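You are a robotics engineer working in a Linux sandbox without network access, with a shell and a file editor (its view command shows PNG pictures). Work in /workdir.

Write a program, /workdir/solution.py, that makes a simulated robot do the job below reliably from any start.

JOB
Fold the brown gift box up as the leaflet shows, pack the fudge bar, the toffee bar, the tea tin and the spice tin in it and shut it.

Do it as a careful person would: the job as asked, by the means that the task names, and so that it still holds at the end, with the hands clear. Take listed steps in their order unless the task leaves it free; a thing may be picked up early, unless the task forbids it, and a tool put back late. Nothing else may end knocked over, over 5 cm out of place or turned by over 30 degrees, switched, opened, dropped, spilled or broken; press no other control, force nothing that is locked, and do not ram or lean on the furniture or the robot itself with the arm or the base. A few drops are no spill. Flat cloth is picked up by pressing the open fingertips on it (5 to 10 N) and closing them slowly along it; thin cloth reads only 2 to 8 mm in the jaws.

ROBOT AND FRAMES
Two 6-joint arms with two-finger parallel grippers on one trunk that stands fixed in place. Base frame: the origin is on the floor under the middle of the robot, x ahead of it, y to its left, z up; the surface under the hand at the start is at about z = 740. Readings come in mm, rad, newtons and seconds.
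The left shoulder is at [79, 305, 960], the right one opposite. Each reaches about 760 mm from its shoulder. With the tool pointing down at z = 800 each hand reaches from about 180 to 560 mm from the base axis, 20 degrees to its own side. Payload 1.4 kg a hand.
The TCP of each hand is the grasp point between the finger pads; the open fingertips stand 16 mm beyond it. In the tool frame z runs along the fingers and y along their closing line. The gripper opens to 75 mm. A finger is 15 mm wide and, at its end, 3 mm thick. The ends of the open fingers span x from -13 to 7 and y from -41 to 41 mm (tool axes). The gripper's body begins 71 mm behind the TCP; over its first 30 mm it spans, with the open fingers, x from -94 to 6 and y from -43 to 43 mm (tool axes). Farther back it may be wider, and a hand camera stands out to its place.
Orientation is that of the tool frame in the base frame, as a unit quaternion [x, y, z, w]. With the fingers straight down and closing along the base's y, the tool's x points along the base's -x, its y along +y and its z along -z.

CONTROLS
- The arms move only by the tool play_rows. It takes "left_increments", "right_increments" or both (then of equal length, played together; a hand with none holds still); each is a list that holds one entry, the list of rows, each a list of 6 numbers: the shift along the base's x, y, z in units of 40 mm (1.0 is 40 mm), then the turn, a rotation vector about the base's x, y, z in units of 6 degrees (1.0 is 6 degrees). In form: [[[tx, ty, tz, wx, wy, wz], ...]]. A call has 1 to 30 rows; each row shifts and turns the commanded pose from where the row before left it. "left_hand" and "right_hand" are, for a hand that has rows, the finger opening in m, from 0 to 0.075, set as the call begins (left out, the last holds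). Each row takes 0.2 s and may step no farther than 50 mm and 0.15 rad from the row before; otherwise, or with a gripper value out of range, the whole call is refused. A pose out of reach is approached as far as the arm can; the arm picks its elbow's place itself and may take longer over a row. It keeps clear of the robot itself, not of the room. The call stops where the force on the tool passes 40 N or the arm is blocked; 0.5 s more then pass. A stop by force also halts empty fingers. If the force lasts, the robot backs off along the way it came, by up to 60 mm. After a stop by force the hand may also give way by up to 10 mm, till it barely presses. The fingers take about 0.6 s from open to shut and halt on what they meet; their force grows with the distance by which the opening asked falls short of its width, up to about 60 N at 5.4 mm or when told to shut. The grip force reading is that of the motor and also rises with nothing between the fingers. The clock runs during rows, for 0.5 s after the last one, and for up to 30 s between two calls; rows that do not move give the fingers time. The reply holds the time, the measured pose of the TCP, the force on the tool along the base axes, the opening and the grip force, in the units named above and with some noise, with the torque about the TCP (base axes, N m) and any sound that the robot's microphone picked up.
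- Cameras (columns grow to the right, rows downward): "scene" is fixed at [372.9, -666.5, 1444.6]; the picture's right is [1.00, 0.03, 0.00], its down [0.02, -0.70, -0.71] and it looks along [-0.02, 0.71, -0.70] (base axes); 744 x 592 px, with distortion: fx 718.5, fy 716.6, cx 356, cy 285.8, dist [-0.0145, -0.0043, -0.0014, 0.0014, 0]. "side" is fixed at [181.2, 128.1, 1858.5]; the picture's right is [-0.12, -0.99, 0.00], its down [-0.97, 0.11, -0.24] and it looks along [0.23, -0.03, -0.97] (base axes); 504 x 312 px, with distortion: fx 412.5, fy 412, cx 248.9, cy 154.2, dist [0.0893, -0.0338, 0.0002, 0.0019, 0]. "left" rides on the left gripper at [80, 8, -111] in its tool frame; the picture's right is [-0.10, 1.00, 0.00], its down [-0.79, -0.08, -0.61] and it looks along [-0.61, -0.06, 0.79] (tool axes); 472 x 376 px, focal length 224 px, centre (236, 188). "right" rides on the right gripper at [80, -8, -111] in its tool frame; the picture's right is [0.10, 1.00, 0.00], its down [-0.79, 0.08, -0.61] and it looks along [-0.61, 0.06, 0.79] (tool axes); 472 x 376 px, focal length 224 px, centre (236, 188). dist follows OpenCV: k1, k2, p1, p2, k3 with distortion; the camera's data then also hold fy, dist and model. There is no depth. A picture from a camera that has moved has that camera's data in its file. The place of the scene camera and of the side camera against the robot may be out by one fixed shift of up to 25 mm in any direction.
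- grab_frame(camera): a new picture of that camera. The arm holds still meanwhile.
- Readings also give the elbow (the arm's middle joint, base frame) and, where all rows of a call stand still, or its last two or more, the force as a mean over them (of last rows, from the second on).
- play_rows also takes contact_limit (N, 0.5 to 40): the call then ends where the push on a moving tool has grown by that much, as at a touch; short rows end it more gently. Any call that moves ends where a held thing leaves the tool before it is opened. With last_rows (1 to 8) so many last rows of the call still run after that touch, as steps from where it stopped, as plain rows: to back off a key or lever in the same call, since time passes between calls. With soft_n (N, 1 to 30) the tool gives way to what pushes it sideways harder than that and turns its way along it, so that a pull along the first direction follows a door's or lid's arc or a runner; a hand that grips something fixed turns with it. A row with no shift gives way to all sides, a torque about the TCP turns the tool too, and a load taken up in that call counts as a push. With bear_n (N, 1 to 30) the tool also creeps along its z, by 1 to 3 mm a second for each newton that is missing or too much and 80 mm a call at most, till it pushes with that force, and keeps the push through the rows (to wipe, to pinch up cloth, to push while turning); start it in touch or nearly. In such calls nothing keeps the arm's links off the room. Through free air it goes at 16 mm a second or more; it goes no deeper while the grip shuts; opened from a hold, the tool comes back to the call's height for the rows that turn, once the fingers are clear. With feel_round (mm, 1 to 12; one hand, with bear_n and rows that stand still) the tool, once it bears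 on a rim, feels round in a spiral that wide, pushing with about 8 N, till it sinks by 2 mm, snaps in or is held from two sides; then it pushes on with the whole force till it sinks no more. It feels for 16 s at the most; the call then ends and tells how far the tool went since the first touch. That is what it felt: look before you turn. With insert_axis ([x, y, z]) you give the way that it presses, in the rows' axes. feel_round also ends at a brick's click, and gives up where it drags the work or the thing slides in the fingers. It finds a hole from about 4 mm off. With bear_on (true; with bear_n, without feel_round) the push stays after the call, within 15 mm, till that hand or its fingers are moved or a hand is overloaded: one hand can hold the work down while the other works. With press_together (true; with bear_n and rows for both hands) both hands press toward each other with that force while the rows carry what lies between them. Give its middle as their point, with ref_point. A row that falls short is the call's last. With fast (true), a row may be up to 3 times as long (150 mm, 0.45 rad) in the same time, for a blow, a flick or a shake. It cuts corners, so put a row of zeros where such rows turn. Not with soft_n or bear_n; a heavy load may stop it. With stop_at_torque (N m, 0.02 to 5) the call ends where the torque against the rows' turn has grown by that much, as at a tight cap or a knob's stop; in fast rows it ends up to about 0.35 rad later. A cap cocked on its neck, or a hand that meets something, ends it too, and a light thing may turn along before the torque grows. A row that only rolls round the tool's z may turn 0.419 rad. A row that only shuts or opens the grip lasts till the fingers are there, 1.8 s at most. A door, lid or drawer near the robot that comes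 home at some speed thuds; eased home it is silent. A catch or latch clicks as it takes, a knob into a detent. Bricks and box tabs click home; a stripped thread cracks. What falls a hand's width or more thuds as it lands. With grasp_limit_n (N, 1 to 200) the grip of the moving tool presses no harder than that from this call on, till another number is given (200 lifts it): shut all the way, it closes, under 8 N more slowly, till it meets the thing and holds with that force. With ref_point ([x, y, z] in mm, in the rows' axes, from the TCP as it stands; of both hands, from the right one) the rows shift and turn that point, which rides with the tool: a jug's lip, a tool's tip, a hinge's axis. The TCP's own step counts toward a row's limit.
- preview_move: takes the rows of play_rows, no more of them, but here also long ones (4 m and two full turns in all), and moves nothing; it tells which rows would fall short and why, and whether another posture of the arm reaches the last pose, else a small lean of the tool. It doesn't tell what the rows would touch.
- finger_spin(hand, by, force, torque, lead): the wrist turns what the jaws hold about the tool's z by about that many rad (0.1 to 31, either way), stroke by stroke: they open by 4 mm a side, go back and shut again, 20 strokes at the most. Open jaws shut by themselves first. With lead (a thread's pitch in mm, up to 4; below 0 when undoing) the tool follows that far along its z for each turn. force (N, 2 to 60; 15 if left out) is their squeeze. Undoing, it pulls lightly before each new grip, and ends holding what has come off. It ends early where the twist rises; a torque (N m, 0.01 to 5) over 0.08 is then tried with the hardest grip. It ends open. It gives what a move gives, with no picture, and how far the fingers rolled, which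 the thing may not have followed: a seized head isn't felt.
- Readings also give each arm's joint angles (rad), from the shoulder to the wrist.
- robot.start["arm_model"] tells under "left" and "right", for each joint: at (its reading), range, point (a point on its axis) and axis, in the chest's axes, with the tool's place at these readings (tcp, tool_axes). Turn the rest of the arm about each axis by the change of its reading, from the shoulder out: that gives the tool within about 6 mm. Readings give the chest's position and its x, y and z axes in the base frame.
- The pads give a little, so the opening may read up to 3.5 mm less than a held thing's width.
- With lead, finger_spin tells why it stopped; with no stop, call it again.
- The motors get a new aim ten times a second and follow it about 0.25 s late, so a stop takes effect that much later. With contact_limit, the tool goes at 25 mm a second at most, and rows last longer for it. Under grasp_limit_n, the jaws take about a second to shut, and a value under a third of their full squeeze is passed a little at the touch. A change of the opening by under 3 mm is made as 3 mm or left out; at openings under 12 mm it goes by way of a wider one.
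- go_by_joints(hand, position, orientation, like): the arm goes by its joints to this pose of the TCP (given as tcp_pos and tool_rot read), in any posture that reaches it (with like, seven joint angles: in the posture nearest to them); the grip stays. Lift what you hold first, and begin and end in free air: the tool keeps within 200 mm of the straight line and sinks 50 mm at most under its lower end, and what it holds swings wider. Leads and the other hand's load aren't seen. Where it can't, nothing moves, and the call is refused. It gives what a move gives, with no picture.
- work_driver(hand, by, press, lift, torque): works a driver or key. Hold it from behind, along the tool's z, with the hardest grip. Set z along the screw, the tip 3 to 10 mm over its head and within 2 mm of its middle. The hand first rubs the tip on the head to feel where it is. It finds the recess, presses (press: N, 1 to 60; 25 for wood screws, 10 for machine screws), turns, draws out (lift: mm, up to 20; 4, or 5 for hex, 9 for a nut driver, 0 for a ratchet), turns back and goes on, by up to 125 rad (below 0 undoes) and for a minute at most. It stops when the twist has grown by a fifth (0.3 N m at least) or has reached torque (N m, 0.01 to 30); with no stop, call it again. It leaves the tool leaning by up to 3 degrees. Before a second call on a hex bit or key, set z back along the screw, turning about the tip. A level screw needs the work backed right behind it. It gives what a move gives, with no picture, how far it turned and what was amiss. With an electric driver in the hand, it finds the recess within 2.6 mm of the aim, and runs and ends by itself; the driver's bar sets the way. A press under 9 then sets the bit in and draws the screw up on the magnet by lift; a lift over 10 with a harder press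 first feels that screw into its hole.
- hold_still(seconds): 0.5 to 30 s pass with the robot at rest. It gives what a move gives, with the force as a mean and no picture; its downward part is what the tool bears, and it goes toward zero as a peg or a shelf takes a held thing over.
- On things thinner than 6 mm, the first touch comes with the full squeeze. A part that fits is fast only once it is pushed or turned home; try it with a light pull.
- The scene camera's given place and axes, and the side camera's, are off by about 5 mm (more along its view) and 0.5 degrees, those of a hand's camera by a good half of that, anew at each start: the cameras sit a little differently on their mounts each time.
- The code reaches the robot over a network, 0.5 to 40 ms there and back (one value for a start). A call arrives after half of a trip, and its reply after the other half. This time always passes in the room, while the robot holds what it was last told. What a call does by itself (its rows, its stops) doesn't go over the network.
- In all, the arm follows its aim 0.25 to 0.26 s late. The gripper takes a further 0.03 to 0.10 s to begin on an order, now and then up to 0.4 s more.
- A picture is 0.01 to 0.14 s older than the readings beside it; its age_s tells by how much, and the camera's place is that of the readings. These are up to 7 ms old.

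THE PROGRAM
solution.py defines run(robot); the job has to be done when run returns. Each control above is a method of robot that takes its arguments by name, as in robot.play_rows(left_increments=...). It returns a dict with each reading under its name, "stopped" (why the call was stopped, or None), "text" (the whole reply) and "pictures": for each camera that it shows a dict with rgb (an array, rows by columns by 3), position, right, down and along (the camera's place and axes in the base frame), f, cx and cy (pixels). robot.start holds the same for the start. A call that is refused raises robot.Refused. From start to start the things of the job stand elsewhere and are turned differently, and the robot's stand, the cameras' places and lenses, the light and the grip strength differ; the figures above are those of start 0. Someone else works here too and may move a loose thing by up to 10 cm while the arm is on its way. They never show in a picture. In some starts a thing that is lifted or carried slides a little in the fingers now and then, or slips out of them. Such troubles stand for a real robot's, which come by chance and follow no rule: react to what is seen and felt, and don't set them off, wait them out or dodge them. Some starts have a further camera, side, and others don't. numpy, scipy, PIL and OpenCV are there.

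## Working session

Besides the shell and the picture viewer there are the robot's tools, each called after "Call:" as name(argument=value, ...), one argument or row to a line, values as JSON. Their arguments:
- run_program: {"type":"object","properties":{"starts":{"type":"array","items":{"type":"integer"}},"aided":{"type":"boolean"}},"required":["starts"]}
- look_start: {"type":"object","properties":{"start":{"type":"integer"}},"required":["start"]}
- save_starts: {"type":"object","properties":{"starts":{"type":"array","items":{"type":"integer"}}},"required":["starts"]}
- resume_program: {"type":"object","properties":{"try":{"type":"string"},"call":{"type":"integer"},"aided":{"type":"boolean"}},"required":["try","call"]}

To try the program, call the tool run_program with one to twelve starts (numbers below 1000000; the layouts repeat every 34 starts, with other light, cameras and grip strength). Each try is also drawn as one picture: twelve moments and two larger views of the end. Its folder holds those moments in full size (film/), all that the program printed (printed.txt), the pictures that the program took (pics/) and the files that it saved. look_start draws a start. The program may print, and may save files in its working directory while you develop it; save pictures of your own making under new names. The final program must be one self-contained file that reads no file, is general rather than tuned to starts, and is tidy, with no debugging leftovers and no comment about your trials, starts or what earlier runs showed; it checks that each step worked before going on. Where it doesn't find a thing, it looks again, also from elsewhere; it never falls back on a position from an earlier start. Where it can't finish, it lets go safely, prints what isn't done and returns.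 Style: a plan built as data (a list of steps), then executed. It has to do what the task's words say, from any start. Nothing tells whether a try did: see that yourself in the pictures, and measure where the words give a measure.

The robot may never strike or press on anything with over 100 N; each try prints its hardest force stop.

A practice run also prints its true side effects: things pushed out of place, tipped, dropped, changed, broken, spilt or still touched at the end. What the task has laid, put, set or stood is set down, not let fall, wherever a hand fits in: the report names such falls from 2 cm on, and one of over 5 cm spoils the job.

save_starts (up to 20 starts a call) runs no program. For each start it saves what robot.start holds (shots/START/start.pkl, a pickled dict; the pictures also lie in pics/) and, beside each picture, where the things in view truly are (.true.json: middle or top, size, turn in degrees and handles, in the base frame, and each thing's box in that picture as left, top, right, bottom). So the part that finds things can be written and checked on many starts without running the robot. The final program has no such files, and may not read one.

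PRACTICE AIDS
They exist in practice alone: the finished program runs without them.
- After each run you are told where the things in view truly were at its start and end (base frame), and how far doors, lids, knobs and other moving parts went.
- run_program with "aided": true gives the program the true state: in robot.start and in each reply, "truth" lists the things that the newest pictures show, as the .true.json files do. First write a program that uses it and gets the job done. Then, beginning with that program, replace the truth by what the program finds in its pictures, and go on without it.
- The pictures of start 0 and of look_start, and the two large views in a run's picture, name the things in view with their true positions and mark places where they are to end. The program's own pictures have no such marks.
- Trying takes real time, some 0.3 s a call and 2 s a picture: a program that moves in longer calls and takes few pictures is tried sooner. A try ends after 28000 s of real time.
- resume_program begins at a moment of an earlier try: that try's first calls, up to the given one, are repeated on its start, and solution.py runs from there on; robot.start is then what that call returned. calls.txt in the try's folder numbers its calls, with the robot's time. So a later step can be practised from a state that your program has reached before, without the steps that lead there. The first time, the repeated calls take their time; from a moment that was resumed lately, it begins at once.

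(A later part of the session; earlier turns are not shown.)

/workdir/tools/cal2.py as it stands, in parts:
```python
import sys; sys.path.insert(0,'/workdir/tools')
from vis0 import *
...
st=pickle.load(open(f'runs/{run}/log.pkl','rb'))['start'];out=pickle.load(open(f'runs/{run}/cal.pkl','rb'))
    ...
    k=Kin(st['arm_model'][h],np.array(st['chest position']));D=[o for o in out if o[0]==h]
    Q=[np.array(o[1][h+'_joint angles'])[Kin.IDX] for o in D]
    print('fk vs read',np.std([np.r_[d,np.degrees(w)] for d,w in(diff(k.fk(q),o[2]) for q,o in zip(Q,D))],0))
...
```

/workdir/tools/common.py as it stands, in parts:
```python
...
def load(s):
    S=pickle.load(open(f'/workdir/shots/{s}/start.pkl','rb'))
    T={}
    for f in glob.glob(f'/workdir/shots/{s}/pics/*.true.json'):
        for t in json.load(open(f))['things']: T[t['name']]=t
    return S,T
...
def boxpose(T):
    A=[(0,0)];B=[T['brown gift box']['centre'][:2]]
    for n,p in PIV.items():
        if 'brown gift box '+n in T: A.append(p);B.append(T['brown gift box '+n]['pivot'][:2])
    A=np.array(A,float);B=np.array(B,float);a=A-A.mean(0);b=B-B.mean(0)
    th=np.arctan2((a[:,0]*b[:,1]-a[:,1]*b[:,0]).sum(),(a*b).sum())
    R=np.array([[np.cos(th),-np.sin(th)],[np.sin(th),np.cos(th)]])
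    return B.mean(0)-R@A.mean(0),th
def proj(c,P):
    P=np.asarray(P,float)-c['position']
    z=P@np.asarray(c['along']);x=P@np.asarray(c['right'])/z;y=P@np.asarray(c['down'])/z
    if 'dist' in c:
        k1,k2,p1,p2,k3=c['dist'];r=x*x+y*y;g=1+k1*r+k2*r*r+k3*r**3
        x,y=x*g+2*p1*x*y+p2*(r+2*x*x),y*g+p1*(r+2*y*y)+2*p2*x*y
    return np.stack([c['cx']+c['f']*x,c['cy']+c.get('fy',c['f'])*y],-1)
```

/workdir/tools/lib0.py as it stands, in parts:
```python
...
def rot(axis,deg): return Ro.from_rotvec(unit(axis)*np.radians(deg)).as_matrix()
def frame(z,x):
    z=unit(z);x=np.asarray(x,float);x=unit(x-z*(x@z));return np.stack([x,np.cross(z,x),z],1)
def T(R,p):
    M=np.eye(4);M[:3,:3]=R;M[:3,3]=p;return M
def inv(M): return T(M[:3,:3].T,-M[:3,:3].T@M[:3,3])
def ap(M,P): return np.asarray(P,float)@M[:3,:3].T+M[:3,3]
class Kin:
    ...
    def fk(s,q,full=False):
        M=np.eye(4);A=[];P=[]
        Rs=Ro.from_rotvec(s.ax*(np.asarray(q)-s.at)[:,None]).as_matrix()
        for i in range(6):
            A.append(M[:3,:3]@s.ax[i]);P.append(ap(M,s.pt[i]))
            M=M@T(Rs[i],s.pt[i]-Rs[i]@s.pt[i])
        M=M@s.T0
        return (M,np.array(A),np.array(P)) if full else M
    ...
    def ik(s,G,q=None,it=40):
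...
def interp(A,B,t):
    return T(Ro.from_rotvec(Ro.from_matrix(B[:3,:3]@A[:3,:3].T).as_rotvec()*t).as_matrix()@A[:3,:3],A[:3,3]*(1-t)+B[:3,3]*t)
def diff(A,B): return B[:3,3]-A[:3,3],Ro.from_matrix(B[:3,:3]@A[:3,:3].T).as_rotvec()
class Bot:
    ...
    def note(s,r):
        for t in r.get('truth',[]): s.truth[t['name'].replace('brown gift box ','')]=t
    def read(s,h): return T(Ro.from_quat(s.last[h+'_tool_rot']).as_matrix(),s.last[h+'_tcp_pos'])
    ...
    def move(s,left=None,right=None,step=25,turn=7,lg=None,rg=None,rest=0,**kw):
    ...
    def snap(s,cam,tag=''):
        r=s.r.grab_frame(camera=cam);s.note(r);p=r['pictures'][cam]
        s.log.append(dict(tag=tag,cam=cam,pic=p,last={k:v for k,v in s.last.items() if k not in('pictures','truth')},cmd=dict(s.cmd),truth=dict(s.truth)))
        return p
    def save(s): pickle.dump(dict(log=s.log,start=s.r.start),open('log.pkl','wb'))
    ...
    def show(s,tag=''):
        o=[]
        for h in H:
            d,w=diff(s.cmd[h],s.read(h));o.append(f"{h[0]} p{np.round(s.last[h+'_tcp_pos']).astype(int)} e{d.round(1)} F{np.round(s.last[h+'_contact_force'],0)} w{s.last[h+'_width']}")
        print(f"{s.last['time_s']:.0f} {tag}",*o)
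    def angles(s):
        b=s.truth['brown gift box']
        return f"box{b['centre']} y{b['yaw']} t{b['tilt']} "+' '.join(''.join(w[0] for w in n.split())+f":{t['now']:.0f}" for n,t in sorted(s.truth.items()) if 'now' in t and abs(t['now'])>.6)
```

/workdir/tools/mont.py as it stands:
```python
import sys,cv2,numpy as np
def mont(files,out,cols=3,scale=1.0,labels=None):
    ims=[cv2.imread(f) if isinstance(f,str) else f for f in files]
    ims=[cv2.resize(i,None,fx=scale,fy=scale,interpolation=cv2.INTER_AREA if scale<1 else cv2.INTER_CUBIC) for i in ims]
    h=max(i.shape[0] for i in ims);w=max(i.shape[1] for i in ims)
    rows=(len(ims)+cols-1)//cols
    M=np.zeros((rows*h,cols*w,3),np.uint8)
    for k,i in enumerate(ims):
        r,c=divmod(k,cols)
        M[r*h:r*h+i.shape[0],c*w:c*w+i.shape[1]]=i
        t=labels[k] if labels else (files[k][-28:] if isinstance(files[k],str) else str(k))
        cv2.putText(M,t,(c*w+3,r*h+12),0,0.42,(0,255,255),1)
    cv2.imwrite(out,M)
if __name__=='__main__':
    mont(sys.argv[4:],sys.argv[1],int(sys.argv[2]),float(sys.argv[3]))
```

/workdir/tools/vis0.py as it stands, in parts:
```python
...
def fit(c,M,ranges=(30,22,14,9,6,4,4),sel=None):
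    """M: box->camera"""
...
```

View /workdir/tmp/m.png

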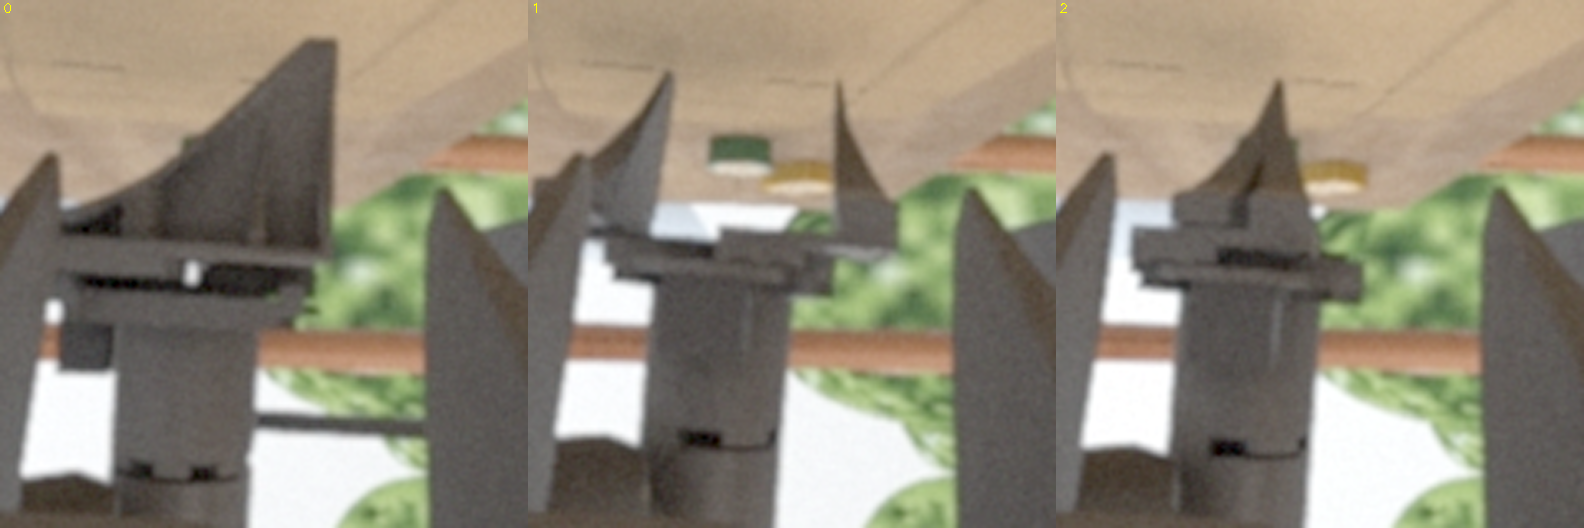

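```bash
cd /workdir
cat > tools/lib1.py <<'E'
from vis0 import *
from scipy.optimize import least_squares
import sys
np.set_printoptions(suppress=True,linewidth=200,precision=1)
SAG=np.array([0,.06,.09,.6,.4,0]);LAG=np.radians([.25,.75,.55,.5,.5,.4])
def se3(x): return T(Ro.from_rotvec(np.radians(x[3:])).as_matrix(),x[:3])
def grav(k,q):
    M,A,P=k.fk(q,True)
    C=np.array([(P[1]+P[2])/2,(P[2]+P[3])/2,(P[3]+P[4])/2,P[5],ap(M,[-35,0,-85])]);m=np.array([1.2,1,.45,.4,.7])
    out=np.zeros(6)
    for j in range(1,6):
        r=((C[j-1:]-P[j])*m[j-1:,None]).sum(0);out[j]=-9.81e-3*(A[j,0]*r[1]-A[j,1]*r[0])
    return out
def calib(k,h,D):
    Q=[np.array(o[1][h+'_joint angles'])[Kin.IDX] for o in D];Gv=[grav(k,q) for q in Q]
    def res(x):
        r=[]
        for q,o,g in zip(Q,D,Gv):
            M=T(np.eye(3),x[12:15])@k.fk(q+np.radians(x[:6]+SAG*g))@inv(k.fk(q))@o[2]@se3(x[6:12])
            d,w=diff(M,o[3]);r.append(np.r_[d,3*np.degrees(w)])
        return np.r_[np.ravel(r),x*np.r_[[.05]*6,.2,.2,.2,1,1,1,.1,.1,.1]]
    return least_squares(res,np.zeros(15),loss='soft_l1').x
class CBot(Bot):
    def __init__(s,robot,cal):
        super().__init__(robot);sys.stdout=open('out.txt','w',buffering=1)
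        D=pickle.load(open(cal,'rb'));s.x={h:calib(s.kin[h],h,[o for o in D if o[0]==h]) for h in H}
        s.goal={h:s.true(h) for h in H};s.qd={h:s.q(h) for h in H};s.st={h:np.zeros(6) for h in H};s.bias={h:np.zeros(6) for h in H}
    def true(s,h):
        k=s.kin[h];q=s.q(h);x=s.x[h]
        return T(np.eye(3),x[12:15])@k.fk(q+np.radians(x[:6]+SAG*grav(k,q)))@inv(k.fk(q))@s.read(h)
    def tocmd(s,h,G):
        k=s.kin[h];x=s.x[h];off=np.radians(x[:6]+SAG*grav(k,s.qd[h]))
        q,e=k.ik(T(np.eye(3),-x[12:15])@G,s.qd[h]+off);q=q-off
        if e>2: print('   unreachable',h,round(e),np.degrees(q))
        s.st[h]=np.clip(s.st[h]+(q-s.qd[h])/np.radians(.15),-1,1);s.qd[h]=q
        return k.fk(q+LAG*s.st[h]+s.bias[h])
    def go(s,left=None,right=None,step=25,turn=6,**kw):
        P={h:([p] if isinstance(p,np.ndarray) else list(p)) for h,p in zip(H,(left,right)) if p is not None}
        out={h:[] for h in P}
        for i in range(max(map(len,P.values()))):
            G={h:P[h][min(i,len(P[h])-1)] for h in P}
            k=max(1,*[int(np.ceil(max(np.linalg.norm(d)/step,np.degrees(np.linalg.norm(w))/turn)-1e-6)) for d,w in (diff(s.goal[h],G[h]) for h in P)])
            for h in P:
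                out[h]+=[s.tocmd(h,interp(s.goal[h],G[h],(j+1)/k)) for j in range(k)];s.goal[h]=G[h]
        return s.move(**out,step=49,turn=8.5,**kw)
    def trim(s,h,g=1):
        s.bias[h]+=g*(s.qd[h]-s.q(h))
    def rep(s,tag='',B=None):
        B=s.B if B is None else B
        o=[]
        for h in H:
            d,w=diff(s.goal[h],s.true(h));o.append(f"{h[0]} e{B[:3,:3].T@d} F{np.round(B[:3,:3].T@s.last[h+'_contact_force']).astype(int)} w{s.last[h+'_width']:.0f}")
        print(f"{s.last['time_s']:.0f} {tag}",*o,s.angles())
    def look(s,tag='',cams=('scene','side','left','right')):
        for c in cams:s.snap(c,tag)
def tip(B,p,z,x,at=(0,0,16)):
    R=frame(z,x);return B@T(R,np.asarray(p,float)-R@at)
def sd(a):return np.sin(np.radians(a))
def cd(a):return np.cos(np.radians(a))
E
cat > solution.py <<'E'
import sys; sys.path.insert(0,'/workdir/tools')
from lib1 import *
from common import load,boxpose
def run(robot):
    b=CBot(robot,'/workdir/runs/004_start32/cal.pkl')
    c,th=boxpose(load(32)[1]);b.B=B=T(rot([0,0,1],np.degrees(th)),[*c,740])
    hold=lambda z:tip(B,[0,35,z],[-.2,-.5,-1],[0,-1,0] if 0 else [1,.4,0])
    # left: lower finger scoops the near side
    tl=25
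    sc=lambda X,Z,t=tl:tip(B,[X,-45,Z],[-sd(t),0,-cd(t)],[0,-1,0],(0,37.5*SG,16))
    SG=np.sign(frame([0,0,-1],[0,-1,0])[0,1])
    b.go(sc(150,60),hold(60),rg=0);b.rep('above')
    b.go(sc(150,15),hold(15),step=10);b.rep('near');b.trim('left');b.trim('right');b.look()
    for z in (6,3,0,-3,-8,-13):
        b.go(sc(150,max(z,-1)),hold(z),step=3);b.rep(f'z{z}')
    for X in (140,136,133,130):
        b.go(sc(X,0),step=3);b.rep(f'X{X}')
    b.look()
    for a in (5,10,20,30,45,60):
        b.go(sc(84+44*cd(a),44*sd(a)),step=4);b.rep(f'a{a}')
    b.look()
    b.go(sc(140,38),step=8);b.rep('rel')
    robot.hold_still(seconds=3);b.look(cams=['scene']);b.rep('rel')
    b.save()
E
```

```text
(no output)
```

Call:
run_program(
  starts=[32],
  aided=true,
)

```text
start 32: the program ran to its end; ended at 28 s after 33 calls; force stops 0; side effects: giftbox is still touched; picture: runs/005_start32/film.png
truly, at the start (base frame, mm): brown gift box middle [392.0, 22.0, 741.0], turned 170.0 degrees; fudge bar middle [337.0, 372.0, 751.0], turned -130.0 degrees; brown gift box inside top [392.0, 20.0, 743.0], turned 170.0 degrees; toffee bar middle [591.0, -284.0, 751.0], turned 40.0 degrees; tea tin middle [390.0, 271.0, 751.0], turned 16.0 degrees; spice tin middle [385.0, -361.0, 751.0], turned 137.0 degrees; brown gift box right front ear middle [302.0, 144.0, 741.0], turned to -0.0 degrees (shut 90.0, open 0.0); brown gift box right side middle [284.0, 41.0, 741.0], turned to -0.0 degrees (shut 90.0, open 0.0); brown gift box front wall middle [410.0, 125.0, 741.0], turned to -0.0 degrees (shut 90.0, open 0.0); brown gift box wall top middle [415.0, 154.0, 741.0], turned to -0.0 degrees (shut 90.0, open 0.0); brown gift box inner wall middle [420.0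, 182.0, 741.0], turned to -0.0 degrees (shut 90.0, open 0.0); brown gift box right lid wing middle [259.0, -165.0, 741.0], turned to 0.0 degrees (shut 90.0, open 0.0); brown gift box lid middle [357.0, -179.0, 741.0], turned to 0.0 degrees (shut 90.0, open 0.0); brown gift box right back ear middle [266.0, -62.0, 741.0], turned to 0.0 degrees (shut 90.0, open 0.0); brown gift box back wall middle [374.0, -81.0, 741.0], turned to -0.0 degrees (shut 90.0, open 0.0); brown gift box lid flap middle [341.0, -273.0, 741.0], turned to 0.0 degrees (shut 90.0, open 0.0)
truly, at the end (base frame, mm): brown gift box middle [396.0, 29.0, 741.0], turned 170.0 degrees; fudge bar middle [337.0, 372.0, 751.0], turned -130.0 degrees; brown gift box inside top [396.0, 27.0, 743.0], turned 170.0 degrees; toffee bar middle [591.0, -284.0, 751.0], turned 40.0 degrees; tea tin middle [390.0, 271.0, 751.0], turned 16.0 degrees; spice tin middle [385.0, -361.0, 751.0], turned 137.0 degrees; brown gift box back wall middle [378.0, -74.0, 741.0], turned to 0.0 degrees (shut 90.0, open 0.0); brown gift box right side middle [288.0, 48.0, 742.0], turned to 0.0 degrees (shut 90.0, open 0.0); brown gift box right front ear middle [306.0, 151.0, 742.0], turned to 0.0 degrees (shut 90.0, open 0.0); brown gift box left side middle [504.0, 10.0, 742.0], turned to 0.0 degrees (shut 90.0, open 0.0); brown gift box right back ear middle [270.0, -55.0, 742.0], turned to 0.0 degrees (shut 90.0, open 0.0); brown gift box left back ear middle [486.0, -93.0, 742.0], turned to 0.0 degrees (shut 90.0, open 0.0); brown gift box front wall middle [414.0, 132.0, 742.0], turned to 0.0 degrees (shut 90.0, open 0.0); brown gift box lid middle [361.0, -172.0, 741.0], turned to -0.0 degrees (shut 90.0, open 0.0); brown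 gift box wall top middle [419.0, 161.0, 742.0], turned to -0.0 degrees (shut 90.0, open 0.0); brown gift box inner wall middle [424.0, 189.0, 742.0], turned to -0.0 degrees (shut 90.0, open 0.0)
truly, parts that move: brown gift box right front ear turns from 90 (shut) to 0 (open) degrees: -0 at the start, -0 to -0 on the way, 0 at the end; brown gift box right side turns from 90 (shut) to 0 (open) degrees: -0 at the start, -0 to -0 on the way, 0 at the end; brown gift box front wall turns from 90 (shut) to 0 (open) degrees: -0 at the start, -0 to -0 on the way, 0 at the end; brown gift box wall top turns from 90 (shut) to 0 (open) degrees: -0 at the start, -0 to -0 on the way, -0 at the end; brown gift box inner wall turns from 90 (shut) to 0 (open) degrees: -0 at the start, -0 to -0 on the way, -0 at the end; brown gift box right lid wing turns from 90 (shut) to 0 (open) degrees: 0 at the start, 0 to 0 on the way, 0 at the end; brown gift box lid turns from 90 (shut) to 0 (open) degrees: 0 at the start, 0 to 0 on the way, -0 at the end; brown gift box right back ear turns from 90 (shut) to 0 (open) degrees: 0 at the start, 0 to 0 on the way, 0 at the end
```

```bash
cd /workdir; cat > tools/v.py <<'E'
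import sys,glob,pickle; sys.path.insert(0,'/workdir/tools')
from mont import mont
import numpy as np,cv2
from common import proj
run=sorted(glob.glob('/workdir/runs/*'))[-1]
cams=sys.argv[1].split(',');sl=eval('np.s_['+sys.argv[2]+']') if len(sys.argv)>2 else np.s_[:]
L=[l for l in pickle.load(open(run+'/log.pkl','rb'))['log'] if l['cam'] in cams]
L=list(np.array(L,object)[sl])
ims=[]
for l in L:
    im=l['pic']['rgb'][...,::-1]
    if l['cam'] in('scene','side'):
        c=np.array(l['truth']['brown gift box']['centre'])+[0,0,40];u=proj(l['pic'],c);k=np.linalg.norm(c-l['pic']['position'])/l['pic']['f']*1.0
        im=cv2.warpAffine(im,np.array([[k,0,236-k*u[0]],[0,k,140-k*u[1]]]),(472,280),flags=cv2.INTER_CUBIC)
    ims.append(im[:280].copy())
mont(ims,'/workdir/tmp/m.png',int(sys.argv[3]) if len(sys.argv)>3 else 3,float(sys.argv[4]) if len(sys.argv)>4 else 1,[l['tag']+' %.0f'%l['last']['time_s'] for l in L])
E
cat $(ls -d runs/* | tail -1)/out.txt; python3 tools/v.py scene,left,right 3:9
```

```text
6 above l e[-1.2  0.5  0.9] F[-3  4  0] w75 r e[ 0.7  0.2 -1.7] F[-3 -1  1] w0 box[392.0, 22.0, 741.0] y170.0 t0 
8 near l e[ 0.4 -0.8 -0.8] F[1 0 2] w75 r e[ 0.9 -0.6 -0.9] F[0 0 2] w0 box[392.0, 22.0, 741.0] y170.0 t0 
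9 z6 l e[ 0.7 -0.6 -1.1] F[ 2 -3  1] w75 r e[ 2.4 -0.3  0.6] F[0 2 3] w0 box[392.0, 22.0, 741.0] y170.0 t0 
10 z3 l e[ 0.8 -0.9  0.5] F[0 0 4] w75 r e[ 2.5 -0.1  2.7] F[0 1 3] w0 box[392.0, 22.0, 741.0] y170.0 t0 
11 z0 l e[ 0.8 -1.   3.4] F[ 1 -1  6] w75 r e[ 1.8 -1.1  5.5] F[0 0 5] w0 box[392.0, 23.0, 741.0] y170.0 t0 
11 z-3 l e[ 0.8 -1.   4.3] F[2 0 8] w75 r e[ 1.5 -1.9  7.9] F[1 1 6] w0 box[393.0, 24.0, 741.0] y170.0 t0 
12 z-8 l e[ 0.7 -1.   4.3] F[2 0 6] w75 r e[ 0.4 -4.2 12.3] F[2 4 9] w0 box[395.0, 26.0, 741.0] y170.0 t0 
13 z-13 l e[ 0.7 -1.   4.3] F[1 0 6] w75 r e[-0.3 -5.9 16.8] F[ 3  5 11] w0 box[396.0, 28.0, 741.0] y170.0 t0 
14 X140 l e[ 8.5 -1.8  2.3] F[ 6 -2  9] w75 r e[-0.4 -6.2 16.7] F[ 3  5 11] w0 box[396.0, 28.0, 741.0] y170.0 t0 
15 X136 l e[11.7 -2.1  2. ] F[ 9 -2 11] w75 r e[-0.4 -6.2 16.8] F[ 2  6 12] w0 box[396.0, 28.0, 741.0] y170.0 t0 
16 X133 l e[14.3 -2.2  1.7] F[ 9 -1 10] w75 r e[-0.5 -6.3 16.7] F[ 3  5 12] w0 box[396.0, 28.0, 741.0] y170.0 t0 
17 X130 l e[16.9 -2.3  1.3] F[ 9 -2 13] w75 r e[-0.5 -6.3 16.7] F[ 3  5 12] w0 box[396.0, 28.0, 741.0] y170.0 t0 
18 a5 l e[4.6 0.4 1.2] F[ 3 -3  1] w75 r e[-0.3 -6.5 16.7] F[ 3  5 12] w0 box[396.0, 28.0, 741.0] y170.0 t0 
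19 a10 l e[ 3.7  1.1 -1.5] F[ 0  0 -2] w75 r e[-0.4 -6.5 16.8] F[ 3  5 10] w0 box[396.0, 29.0, 741.0] y170.0 t0 
20 a20 l e[ 0.9  3.1 -1.6] F[ 1  0 -1] w75 r e[-0.4 -6.5 16.8] F[ 2  5 11] w0 box[396.0, 29.0, 741.0] y170.0 t0 
20 a30 l e[ 2.2  3.2 -1.7] F[ 0  0 -2] w75 r e[-0.4 -6.7 16.7] F[ 3  6 11] w0 box[396.0, 29.0, 741.0] y170.0 t0 
22 a45 l e[ 1.   1.8 -0.3] F[ 2  0 -2] w75 r e[-0.4 -6.7 16.7] F[ 4  5 11] w0 box[396.0, 29.0, 741.0] y170.0 t0 
23 a60 l e[-0.4  0.8 -0.8] F[ 3  0 -2] w75 r e[-0.4 -6.8 16.7] F[ 2  5 10] w0 box[396.0, 29.0, 741.0] y170.0 t0 
24 rel l e[-0.  -1.1  0.1] F[-3  3 -1] w75 r e[-0.5 -6.9 16.7] F[ 3  5 12] w0 box[396.0, 29.0, 741.0] y170.0 t0 
24 rel l e[-0.  -1.1  0.1] F[-3  3 -1] w75 r e[-0.5 -6.9 16.7] F[ 3  5 12] w0 box[396.0, 29.0, 741.0] y170.0 t0 
```

View /workdir/tmp/m.png

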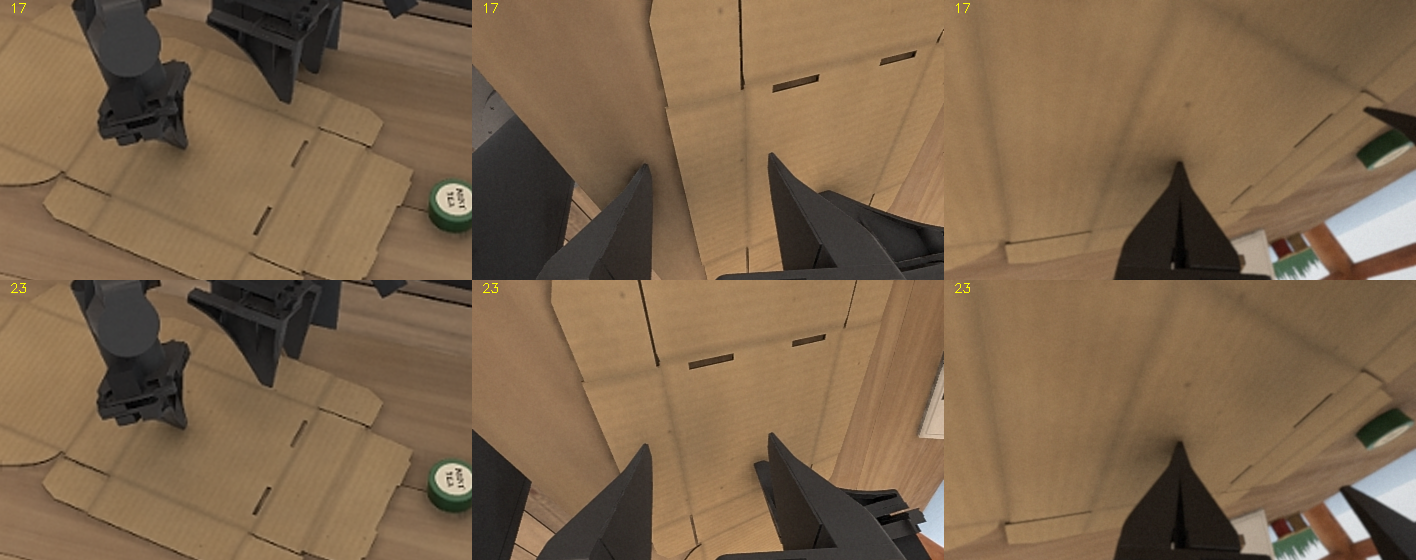

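```bash
cd /workdir; python3 - <<'E'
s=open('tools/lib1.py').read()
s=s.replace("        return k.fk(q+LAG*s.st[h]+s.bias[h])","""        s.qc[h]=q+LAG*s.st[h]*s.ff[h]+s.bias[h]+k.jac(q)[1][:3].T@s.F[h]/1000/KP
        return k.fk(s.qc[h])""")
s=s.replace("s.bias={h:np.zeros(6) for h in H}","s.bias={h:np.zeros(6) for h in H};s.F={h:np.zeros(3) for h in H};s.ff={h:1 for h in H};s.qc=dict(s.qd);s.hist=[]")
s=s.replace("def se3","KP=np.array([80,80,80,20,10,10.])\ndef se3")
s=s.replace("        return s.move(**out,step=49,turn=8.5,**kw)","""        r=s.move(**out,step=49,turn=8.5,**kw);s.hist.append((dict(s.qc),dict(s.qd),{k:v for k,v in r.items() if k!='truth'}));pickle.dump(s.hist,open('hist.pkl','wb'));return r""")
open('tools/lib1.py','w').write(s)
E
cat > solution.py <<'E'
import sys; sys.path.insert(0,'/workdir/tools')
from lib1 import *
from common import load,boxpose
def run(robot):
    b=CBot(robot,'/workdir/runs/004_start32/cal.pkl')
    c,th=boxpose(load(32)[1]);b.B=B=T(rot([0,0,1],np.degrees(th)),[*c,742])
    hold=lambda z:tip(B,[0,10,z],[-.2,-.5,-1],[1,.4,0])
    tl=25
    sc=lambda X,Z,t=tl:tip(B,[X,-10,Z],[-sd(t),0,-cd(t)],[0,-1,0],(0,37.5*SG,16))
    SG=np.sign(frame([0,0,-1],[0,-1,0])[0,1])
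    b.go(sc(140,60),hold(60),rg=0)
    b.go(sc(140,15),hold(15),step=10);b.rep('near');b.trim('left');b.trim('right');b.look(cams=['scene'])
    b.go(sc(140,0),hold(2),step=3);b.rep('down')
    b.F['right']=np.array([0,0,-14.]);b.go(right=hold(2));b.rep('press')
    b.go(sc(125,0),step=4);b.rep('pre')
    for a in (2,4,6,8,10,15,20,30,45,60):
        b.go(sc(84+41*cd(a),41*sd(a)),step=3);b.rep(f'a{a}')
        if a in(10,30):b.look(cams=['left','scene'])
    b.look(cams=['left','scene'])
    b.go(sc(140,25),step=8);b.rep('rel')
    b.note(robot.hold_still(seconds=5));b.rep('rel')
    b.save()
E
cat > tools/o.sh <<'E'
cat $(ls -d /workdir/runs/* | tail -1)/out.txt
E
chmod +x tools/o.sh
```

```text
(no output)
```

Call:
run_program(
  starts=[32],
  aided=true,
)

```text
start 32: the program ran to its end; ended at 28 s after 24 calls; force stops 0; side effects: giftbox is still touched; picture: runs/006_start32/film.png
truly, at the start (base frame, mm): brown gift box middle [392.0, 22.0, 741.0], turned 170.0 degrees; fudge bar middle [337.0, 372.0, 751.0], turned -130.0 degrees; brown gift box inside top [392.0, 20.0, 743.0], turned 170.0 degrees; toffee bar middle [591.0, -284.0, 751.0], turned 40.0 degrees; tea tin middle [390.0, 271.0, 751.0], turned 16.0 degrees; spice tin middle [385.0, -361.0, 751.0], turned 137.0 degrees; brown gift box right front ear middle [302.0, 144.0, 741.0], turned to -0.0 degrees (shut 90.0, open 0.0); brown gift box right side middle [284.0, 41.0, 741.0], turned to -0.0 degrees (shut 90.0, open 0.0); brown gift box front wall middle [410.0, 125.0, 741.0], turned to -0.0 degrees (shut 90.0, open 0.0); brown gift box wall top middle [415.0, 154.0, 741.0], turned to -0.0 degrees (shut 90.0, open 0.0); brown gift box inner wall middle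 [420.0, 182.0, 741.0], turned to -0.0 degrees (shut 90.0, open 0.0); brown gift box right lid wing middle [259.0, -165.0, 741.0], turned to 0.0 degrees (shut 90.0, open 0.0); brown gift box lid middle [357.0, -179.0, 741.0], turned to 0.0 degrees (shut 90.0, open 0.0); brown gift box right back ear middle [266.0, -62.0, 741.0], turned to 0.0 degrees (shut 90.0, open 0.0); brown gift box back wall middle [374.0, -81.0, 741.0], turned to -0.0 degrees (shut 90.0, open 0.0); brown gift box lid flap middle [341.0, -273.0, 741.0], turned to 0.0 degrees (shut 90.0, open 0.0)
truly, at the end (base frame, mm): brown gift box middle [392.0, 22.0, 741.0], turned 170.0 degrees; fudge bar middle [337.0, 372.0, 751.0], turned -130.0 degrees; brown gift box inside top [392.0, 21.0, 743.0], turned 170.0 degrees; toffee bar middle [591.0, -284.0, 751.0], turned 40.0 degrees; tea tin middle [390.0, 271.0, 751.0], turned 16.0 degrees; spice tin middle [385.0, -361.0, 751.0], turned 137.0 degrees; brown gift box right side middle [284.0, 41.0, 742.0], turned to 0.7 degrees (shut 90.0, open 0.0); brown gift box back wall middle [374.0, -81.0, 741.0], turned to 0.0 degrees (shut 90.0, open 0.0); brown gift box right front ear middle [302.0, 145.0, 742.0], turned to 0.0 degrees (shut 90.0, open 0.0); brown gift box left side middle [500.0, 3.0, 741.0], turned to 0.0 degrees (shut 90.0, open 0.0); brown gift box front wall middle [410.0, 126.0, 741.0], turned to -0.0 degrees (shut 90.0, open 0.0); brown gift box right back ear middle [266.0, -62.0, 742.0], turned to 0.0 degrees (shut 90.0, open 0.0); brown gift box left back ear middle [482.0, -99.0, 741.0], turned to 0.0 degrees (shut 90.0, open 0.0); brown gift box wall top middle [415.0, 154.0, 741.0], turned to -0.0 degrees (shut 90.0, open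 0.0); brown gift box left front ear middle [518.0, 107.0, 742.0], turned to -0.0 degrees (shut 90.0, open 0.0); brown gift box inner wall middle [420.0, 182.0, 741.0], turned to -0.0 degrees (shut 90.0, open 0.0)
truly, parts that move: brown gift box right front ear turns from 90 (shut) to 0 (open) degrees: -0 at the start, -0 to -0 on the way, 0 at the end; brown gift box right side turns from 90 (shut) to 0 (open) degrees: -0 at the start, -0 to 0.9 on the way, 0.7 at the end; brown gift box front wall turns from 90 (shut) to 0 (open) degrees: -0 at the start, -0 to -0 on the way, -0 at the end; brown gift box wall top turns from 90 (shut) to 0 (open) degrees: -0 at the start, -0 to -0 on the way, -0 at the end; brown gift box inner wall turns from 90 (shut) to 0 (open) degrees: -0 at the start, -0 to -0 on the way, -0 at the end; brown gift box right lid wing turns from 90 (shut) to 0 (open) degrees: 0 at the start, 0 to 0 on the way, 0 at the end; brown gift box lid turns from 90 (shut) to 0 (open) degrees: 0 at the start, 0 to 0 on the way, 0 at the end; brown gift box right back ear turns from 90 (shut) to 0 (open) degrees: 0 at the start, 0 to 0 on the way, 0 at the end
```

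```bash
cd /workdir; tools/o.sh; python3 tools/v.py scene,left 1:7 2 ; cat > tools/kp.py <<'E'
import sys,glob; sys.path.insert(0,'/workdir/tools')
from lib1 import *
np.set_printoptions(precision=2)
run=sorted(glob.glob('/workdir/runs/*'))[-1]
st=pickle.load(open(run+'/log.pkl','rb'))['start'];Hs=pickle.load(open(run+'/hist.pkl','rb'))
for h in H:
    k=Kin(st['arm_model'][h],np.array(st['chest position']));E=[];Q=[]
    for qc,qd,r in Hs:
        q=np.array(r[h+'_joint angles'])[Kin.IDX];E.append(qc[h]-q);Q.append(-k.jac(q)[1].T@np.r_[np.array(r[h+'_contact_force'])/1000,r[h+'_ft_torque']])
    E=np.array(E);Q=np.array(Q)
    print(h,[(np.polyfit(E[:,j],Q[:,j],1)[0].round().item(),np.corrcoef(E[:,j],Q[:,j])[0,1].round(2).item()) for j in range(6)])
E
python3 tools/kp.py
```

```text
8 near l e[ 1.  -0.8 -1.3] F[0 0 3] w75 r e[ 1.6 -0.4 -0.7] F[-2 -2  1] w0 box[392.0, 22.0, 741.0] y170.0 t0 
10 down l e[-0.3  0.6  1.8] F[1 1 4] w75 r e[1.2 0.  1.6] F[1 1 3] w0 box[392.0, 22.0, 741.0] y170.0 t0 
10 press l e[-0.4  0.6  1.8] F[0 0 2] w75 r e[ 2.1  1.1 -1.9] F[-2  1 18] w0 box[392.0, 22.0, 741.0] y170.0 t0 
12 pre l e[ 7.1 -1.3  0.7] F[ 6 -2  6] w75 r e[ 2.2  1.  -2. ] F[ 0  1 18] w0 box[392.0, 22.0, 741.0] y170.0 t0 
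13 a2 l e[ 6.8 -1.3  0.1] F[ 1  1 -1] w75 r e[ 2.2  1.  -2. ] F[-1  0 17] w0 box[392.0, 22.0, 741.0] y170.0 t0 
13 a4 l e[ 7.  -1.2 -1.3] F[ 3 -1 -2] w75 r e[ 2.2  1.  -2. ] F[-1  2 18] w0 box[392.0, 22.0, 741.0] y170.0 t0 
14 a6 l e[ 7.  -1.2 -2.5] F[ 2 -1 -4] w75 r e[ 2.2  1.  -2. ] F[-1  1 18] w0 box[392.0, 22.0, 741.0] y170.0 t0 rs:1
15 a8 l e[ 7.  -1.3 -3.8] F[ 2  0 -4] w75 r e[ 2.2  1.  -2. ] F[ 0  1 18] w0 box[392.0, 22.0, 741.0] y170.0 t0 rs:1
16 a10 l e[ 7.  -1.8 -3.7] F[ 2  0 -2] w75 r e[ 2.2  1.  -2. ] F[-1  0 18] w0 box[392.0, 22.0, 741.0] y170.0 t0 rs:1
16 a15 l e[ 2.   1.1 -1.7] F[ 0  0 -2] w75 r e[ 2.2  1.  -2. ] F[ 0  1 18] w0 box[392.0, 22.0, 741.0] y170.0 t0 rs:1
17 a20 l e[ 1.   2.4 -0.8] F[ 0  0 -2] w75 r e[ 2.2  1.  -1.9] F[ 0  1 18] w0 box[392.0, 22.0, 741.0] y170.0 t0 rs:1
19 a30 l e[ 0.4  1.7 -0.6] F[ 1  1 -3] w75 r e[ 2.2  1.  -1.9] F[ 0  2 18] w0 box[392.0, 22.0, 741.0] y170.0 t0 rs:1
20 a45 l e[ 0.7  1.2 -1. ] F[ 0 -1 -2] w75 r e[ 2.2  1.  -1.9] F[-1  1 19] w0 box[392.0, 22.0, 741.0] y170.0 t0 rs:1
21 a60 l e[ 2.9  0.9 -2.5] F[ 1  1 -2] w75 r e[ 2.2  1.  -1.9] F[-1  0 18] w0 box[392.0, 22.0, 741.0] y170.0 t0 rs:1
23 rel l e[ 0.9 -0.1 -1.6] F[-3  2 -1] w75 r e[ 2.2  0.9 -1.9] F[ 0  1 18] w0 box[392.0, 22.0, 741.0] y170.0 t0 rs:1
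23 rel l e[ 0.9 -0.1 -1.6] F[-3  2 -1] w75 r e[ 2.2  0.9 -1.9] F[ 0  1 18] w0 box[392.0, 22.0, 741.0] y170.0 t0 rs:1
left [(35.0, 0.65), (53.0, 0.9), (63.0, 0.77), (14.0, 0.54), (33.0, 0.64), (18.0, 0.7)]
right [(-25.0, -0.16), (91.0, 1.0), (92.0, 0.98), (16.0, 0.94), (11.0, 0.97), (12.0, 0.95)]
```

```bash
cd /workdir; sed -i 's/KP=np.array(\[80,80,80,20,10,10.\])/KP=np.array([80,85,85,15,11,11.])/' tools/lib1.py
python3 - <<'E'
s=open('solution.py').read()
i=s.index("    b.go(sc(125,0)")
s=s[:i]+'''    b.go(sc(133,0),step=4);b.rep('pre')
    def push(a,f):b.F['left']=B[:3,:3]@[-f*cd(a),0,-f*sd(a)*.3]
    push(0,8);b.go(sc(132,0),step=4);b.rep('pre');b.look(cams=['left'])
    for a in (2,4,6,8,10,15,20,30,45,60):
        push(a,8 if a<25 else 5);b.go(sc(84+48*cd(a),48*sd(a)),step=3);b.rep(f'a{a}')
        if a in(8,15,30):b.look(cams=['left'])
    b.look(cams=['left','scene']);push(0,0)
    b.go(sc(145,45),step=8);b.rep('rel')
    b.note(robot.hold_still(seconds=5));b.rep('rel')
    b.save()
'''
open('solution.py','w').write(s)
E
```

```text
(no output)
```

Call:
run_program(
  starts=[32],
  aided=true,
)

```text
start 32: the program ran to its end; ended at 29 s after 25 calls; force stops 0; side effects: giftbox is still touched; picture: runs/007_start32/film.png
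truly, at the start (base frame, mm): brown gift box middle [392.0, 22.0, 741.0], turned 170.0 degrees; fudge bar middle [337.0, 372.0, 751.0], turned -130.0 degrees; brown gift box inside top [392.0, 20.0, 743.0], turned 170.0 degrees; toffee bar middle [591.0, -284.0, 751.0], turned 40.0 degrees; tea tin middle [390.0, 271.0, 751.0], turned 16.0 degrees; spice tin middle [385.0, -361.0, 751.0], turned 137.0 degrees; brown gift box right front ear middle [302.0, 144.0, 741.0], turned to -0.0 degrees (shut 90.0, open 0.0); brown gift box right side middle [284.0, 41.0, 741.0], turned to -0.0 degrees (shut 90.0, open 0.0); brown gift box front wall middle [410.0, 125.0, 741.0], turned to -0.0 degrees (shut 90.0, open 0.0); brown gift box wall top middle [415.0, 154.0, 741.0], turned to -0.0 degrees (shut 90.0, open 0.0); brown gift box inner wall middle [420.0, 182.0, 741.0], turned to -0.0 degrees (shut 90.0, open 0.0); brown gift box right lid wing middle [259.0, -165.0, 741.0], turned to 0.0 degrees (shut 90.0, open 0.0); brown gift box lid middle [357.0, -179.0, 741.0], turned to 0.0 degrees (shut 90.0, open 0.0); brown gift box right back ear middle [266.0, -62.0, 741.0], turned to 0.0 degrees (shut 90.0, open 0.0); brown gift box back wall middle [374.0, -81.0, 741.0], turned to -0.0 degrees (shut 90.0, open 0.0); brown gift box lid flap middle [341.0, -273.0, 741.0], turned to 0.0 degrees (shut 90.0, open 0.0)
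truly, at the end (base frame, mm): brown gift box middle [394.0, 21.0, 741.0], turned 170.0 degrees; fudge bar middle [337.0, 372.0, 751.0], turned -130.0 degrees; brown gift box inside top [394.0, 20.0, 743.0], turned 170.0 degrees; toffee bar middle [591.0, -284.0, 751.0], turned 40.0 degrees; tea tin middle [390.0, 271.0, 751.0], turned 16.0 degrees; spice tin middle [385.0, -361.0, 751.0], turned 137.0 degrees; brown gift box right side middle [286.0, 41.0, 742.0], turned to 0.3 degrees (shut 90.0, open 0.0); brown gift box back wall middle [375.0, -82.0, 741.0], turned to 0.0 degrees (shut 90.0, open 0.0); brown gift box right front ear middle [305.0, 145.0, 742.0], turned to 0.0 degrees (shut 90.0, open 0.0); brown gift box left side middle [502.0, 2.0, 742.0], turned to 0.0 degrees (shut 90.0, open 0.0); brown gift box front wall middle [413.0, 125.0, 742.0], turned to 0.0 degrees (shut 90.0, open 0.0); brown gift box right back ear middle [268.0, -61.0, 742.0], turned to 0.0 degrees (shut 90.0, open 0.0); brown gift box left back ear middle [483.0, -101.0, 742.0], turned to 0.0 degrees (shut 90.0, open 0.0); brown gift box wall top middle [418.0, 153.0, 742.0], turned to -0.0 degrees (shut 90.0, open 0.0); brown gift box left front ear middle [521.0, 105.0, 742.0], turned to 0.0 degrees (shut 90.0, open 0.0); brown gift box inner wall middle [423.0, 181.0, 742.0], turned to -0.0 degrees (shut 90.0, open 0.0)
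truly, parts that move: brown gift box right front ear turns from 90 (shut) to 0 (open) degrees: -0 at the start, -0 to -0 on the way, 0 at the end; brown gift box right side turns from 90 (shut) to 0 (open) degrees: -0 at the start, -0 to 4.8 on the way, 0.3 at the end; brown gift box front wall turns from 90 (shut) to 0 (open) degrees: -0 at the start, -0 to -0 on the way, 0 at the end; brown gift box wall top turns from 90 (shut) to 0 (open) degrees: -0 at the start, -0 to -0 on the way, -0 at the end; brown gift box inner wall turns from 90 (shut) to 0 (open) degrees: -0 at the start, -0 to -0 on the way, -0 at the end; brown gift box right lid wing turns from 90 (shut) to 0 (open) degrees: 0 at the start, 0 to 0 on the way, 0 at the end; brown gift box lid turns from 90 (shut) to 0 (open) degrees: 0 at the start, 0 to 0 on the way, 0 at the end; brown gift box right back ear turns from 90 (shut) to 0 (open) degrees: 0 at the start, 0 to 0 on the way, 0 at the end
```

```bash
cd /workdir; tools/o.sh; python3 tools/v.py scene,left 1:7 3
```

```text
8 near l e[ 0.9 -0.6 -1.3] F[ 1 -1  3] w75 r e[ 1.9 -0.4 -1.1] F[0 0 2] w0 box[392.0, 22.0, 741.0] y170.0 t0 
10 down l e[-0.5  0.9  1.9] F[1 0 4] w75 r e[1.7 0.4 1.7] F[1 1 3] w0 box[392.0, 22.0, 741.0] y170.0 t0 
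11 press l e[-0.6  0.8  2. ] F[-1  0  2] w75 r e[ 2.6  1.3 -1.3] F[-1 -1 15] w0 box[392.0, 22.0, 741.0] y170.0 t0 
12 pre l e[1.9 0.2 1.5] F[ 4 -3  5] w75 r e[ 2.5  1.5 -1.4] F[ 0  1 14] w0 box[392.0, 22.0, 741.0] y170.0 t0 
12 pre l e[-2.4 -2.   2.3] F[ 8 -5  3] w75 r e[ 0.8  2.6 -1.8] F[ 3  2 16] w0 box[394.0, 21.0, 741.0] y170.0 t0 
13 a2 l e[-2.8 -1.8  1.5] F[ 5  0 -2] w75 r e[ 1.6  2.1 -1.8] F[ 0  3 16] w0 box[394.0, 21.0, 741.0] y170.0 t0 
14 a4 l e[-2.5 -1.9  0.3] F[ 5 -1 -3] w75 r e[ 1.6  2.1 -1.8] F[ 1  3 16] w0 box[394.0, 21.0, 741.0] y170.0 t0 rs:1
14 a6 l e[-2.6 -1.8 -0.1] F[ 5  1 -5] w75 r e[ 1.6  2.1 -1.8] F[ 0  2 16] w0 box[394.0, 21.0, 741.0] y170.0 t0 rs:3
15 a8 l e[-2.4 -2.   0.1] F[ 5  0 -3] w75 r e[ 1.6  2.1 -1.8] F[ 1  2 15] w0 box[394.0, 21.0, 741.0] y170.0 t0 rs:4
16 a10 l e[-2.2 -2.1 -1.1] F[ 6  0 -3] w75 r e[ 1.6  2.1 -1.8] F[ 2  2 15] w0 box[394.0, 21.0, 741.0] y170.0 t0 rs:5
17 a15 l e[-20.9   5.6   8.8] F[ 0  2 -3] w75 r e[ 1.6  2.1 -1.8] F[ 1  3 16] w0 box[394.0, 21.0, 741.0] y170.0 t0 
18 a20 l e[-23.8   7.5  13.3] F[-1  3 -1] w75 r e[ 1.6  2.1 -1.8] F[ 1  4 15] w0 box[394.0, 21.0, 741.0] y170.0 t0 
19 a30 l e[-14.6   3.    6.3] F[ 0 -1 -2] w75 r e[ 1.6  2.  -1.9] F[ 1  2 15] w0 box[394.0, 21.0, 741.0] y170.0 t0 
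21 a45 l e[-8.4  3.   1.2] F[ 1  0 -1] w75 r e[ 1.6  2.1 -1.8] F[ 1  2 16] w0 box[394.0, 21.0, 741.0] y170.0 t0 
   ! ['left hand out of reach, approached as far as the arm can: row 5 (row 5: the arm would meet the other arm; short by 3.0 mm and 0.0 rad)']
22 a60 l e[ 1.4  0.7 -5.7] F[ 1  0 -3] w75 r e[ 1.6  2.  -1.9] F[ 2  3 15] w0 box[394.0, 21.0, 741.0] y170.0 t0 
24 rel l e[ 5.1  0.  -8. ] F[-2  4 -2] w75 r e[ 1.6  2.  -1.9] F[ 2  2 16] w0 box[394.0, 21.0, 741.0] y170.0 t0 
24 rel l e[ 5.1  0.  -8. ] F[-2  4 -2] w75 r e[ 1.6  2.  -1.9] F[ 2  2 16] w0 box[394.0, 21.0, 741.0] y170.0 t0 
```

View /workdir/tmp/m.png

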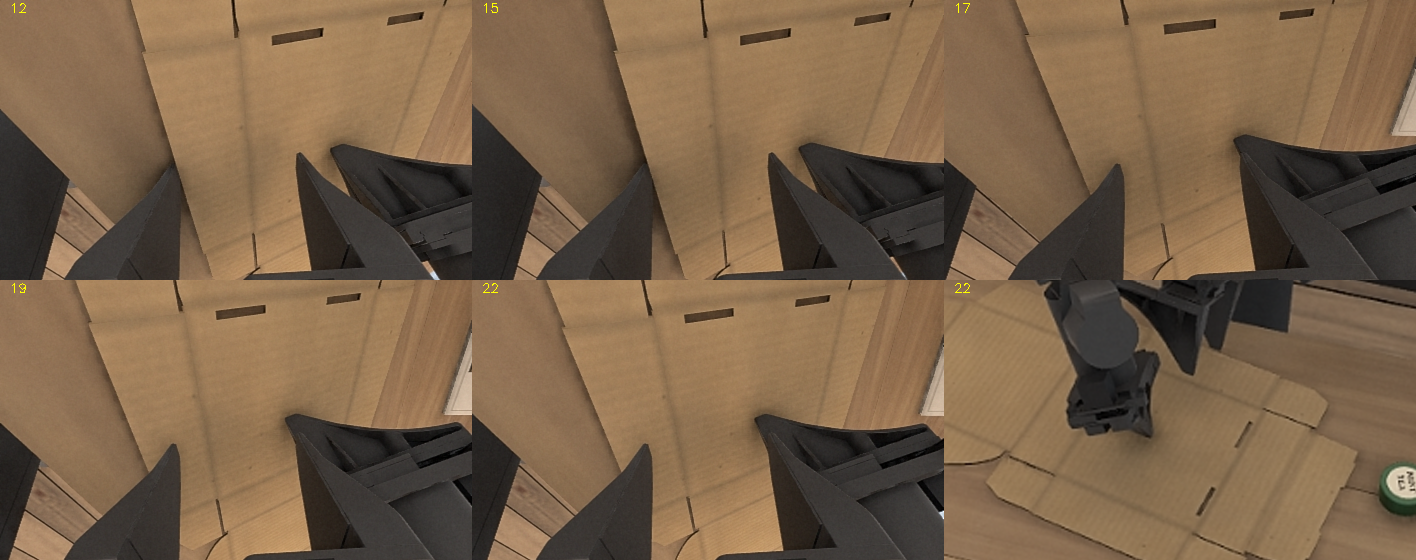

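```bash
cd /workdir; cat > solution.py <<'E'
import sys; sys.path.insert(0,'/workdir/tools')
from lib1 import *
from common import load,boxpose
def run(robot):
    b=CBot(robot,'/workdir/runs/004_start32/cal.pkl')
    c,th=boxpose(load(32)[1]);b.B=B=T(rot([0,0,1],np.degrees(th)),[*c,742])
    hold=lambda z:tip(B,[-10,10,z],[-.1,-.8,-1],[1,.4,0])
    sc=lambda X,Z,t=6:tip(B,[X,0,Z],[-sd(t),0,-cd(t)],[0,-1,0],(-1,-3*SG,16))
    SG=np.sign(frame([0,0,-1],[0,-1,0])[0,1])
    b.go(sc(138,60),hold(60),rg=0,lg=0)
    b.go(sc(138,15),hold(15),step=10);b.rep('near');b.trim('left');b.trim('right');b.look(cams=['scene'])
    b.go(sc(138,-1),hold(2),step=3);b.rep('down')
    b.F['right']=np.array([0,0,-18.]);b.go(right=hold(2));b.rep('press')
    def push(f,z=0):b.F['left']=B[:3,:3]@[-f,0,z];b.F['right']=B[:3,:3]@[f*.6,0,-18]
    push(12,-2);b.go(sc(133,-1),step=4);b.rep('pre');b.look(cams=['left'])
    push(12);b.go([sc(84+49*cd(a),49*sd(a)) for a in(5,10,15,20,25)],step=6);b.rep('up');b.look(cams=['left'])
    push(4);b.go(sc(84+47*cd(40),47*sd(40)),step=6);b.rep('up');b.look(cams=['left']);push(0)
    if b.truth['right side']['now']>20:
      for A in (60,90,110,130,150):
        b.go([sc(84+40*cd(a),40*sd(a)) for a in np.linspace(45,A,5)],step=8);b.rep(f'A{A}')
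        b.look(cams=['scene'])
        b.go([sc(84+42*cd(a),42*sd(a)) for a in np.linspace(A,45,5)]+[sc(135,15)],step=12);b.rep('rel')
        b.note(robot.hold_still(seconds=4));b.rep('rel')
    b.save()
E
```

```text
(no output)
```

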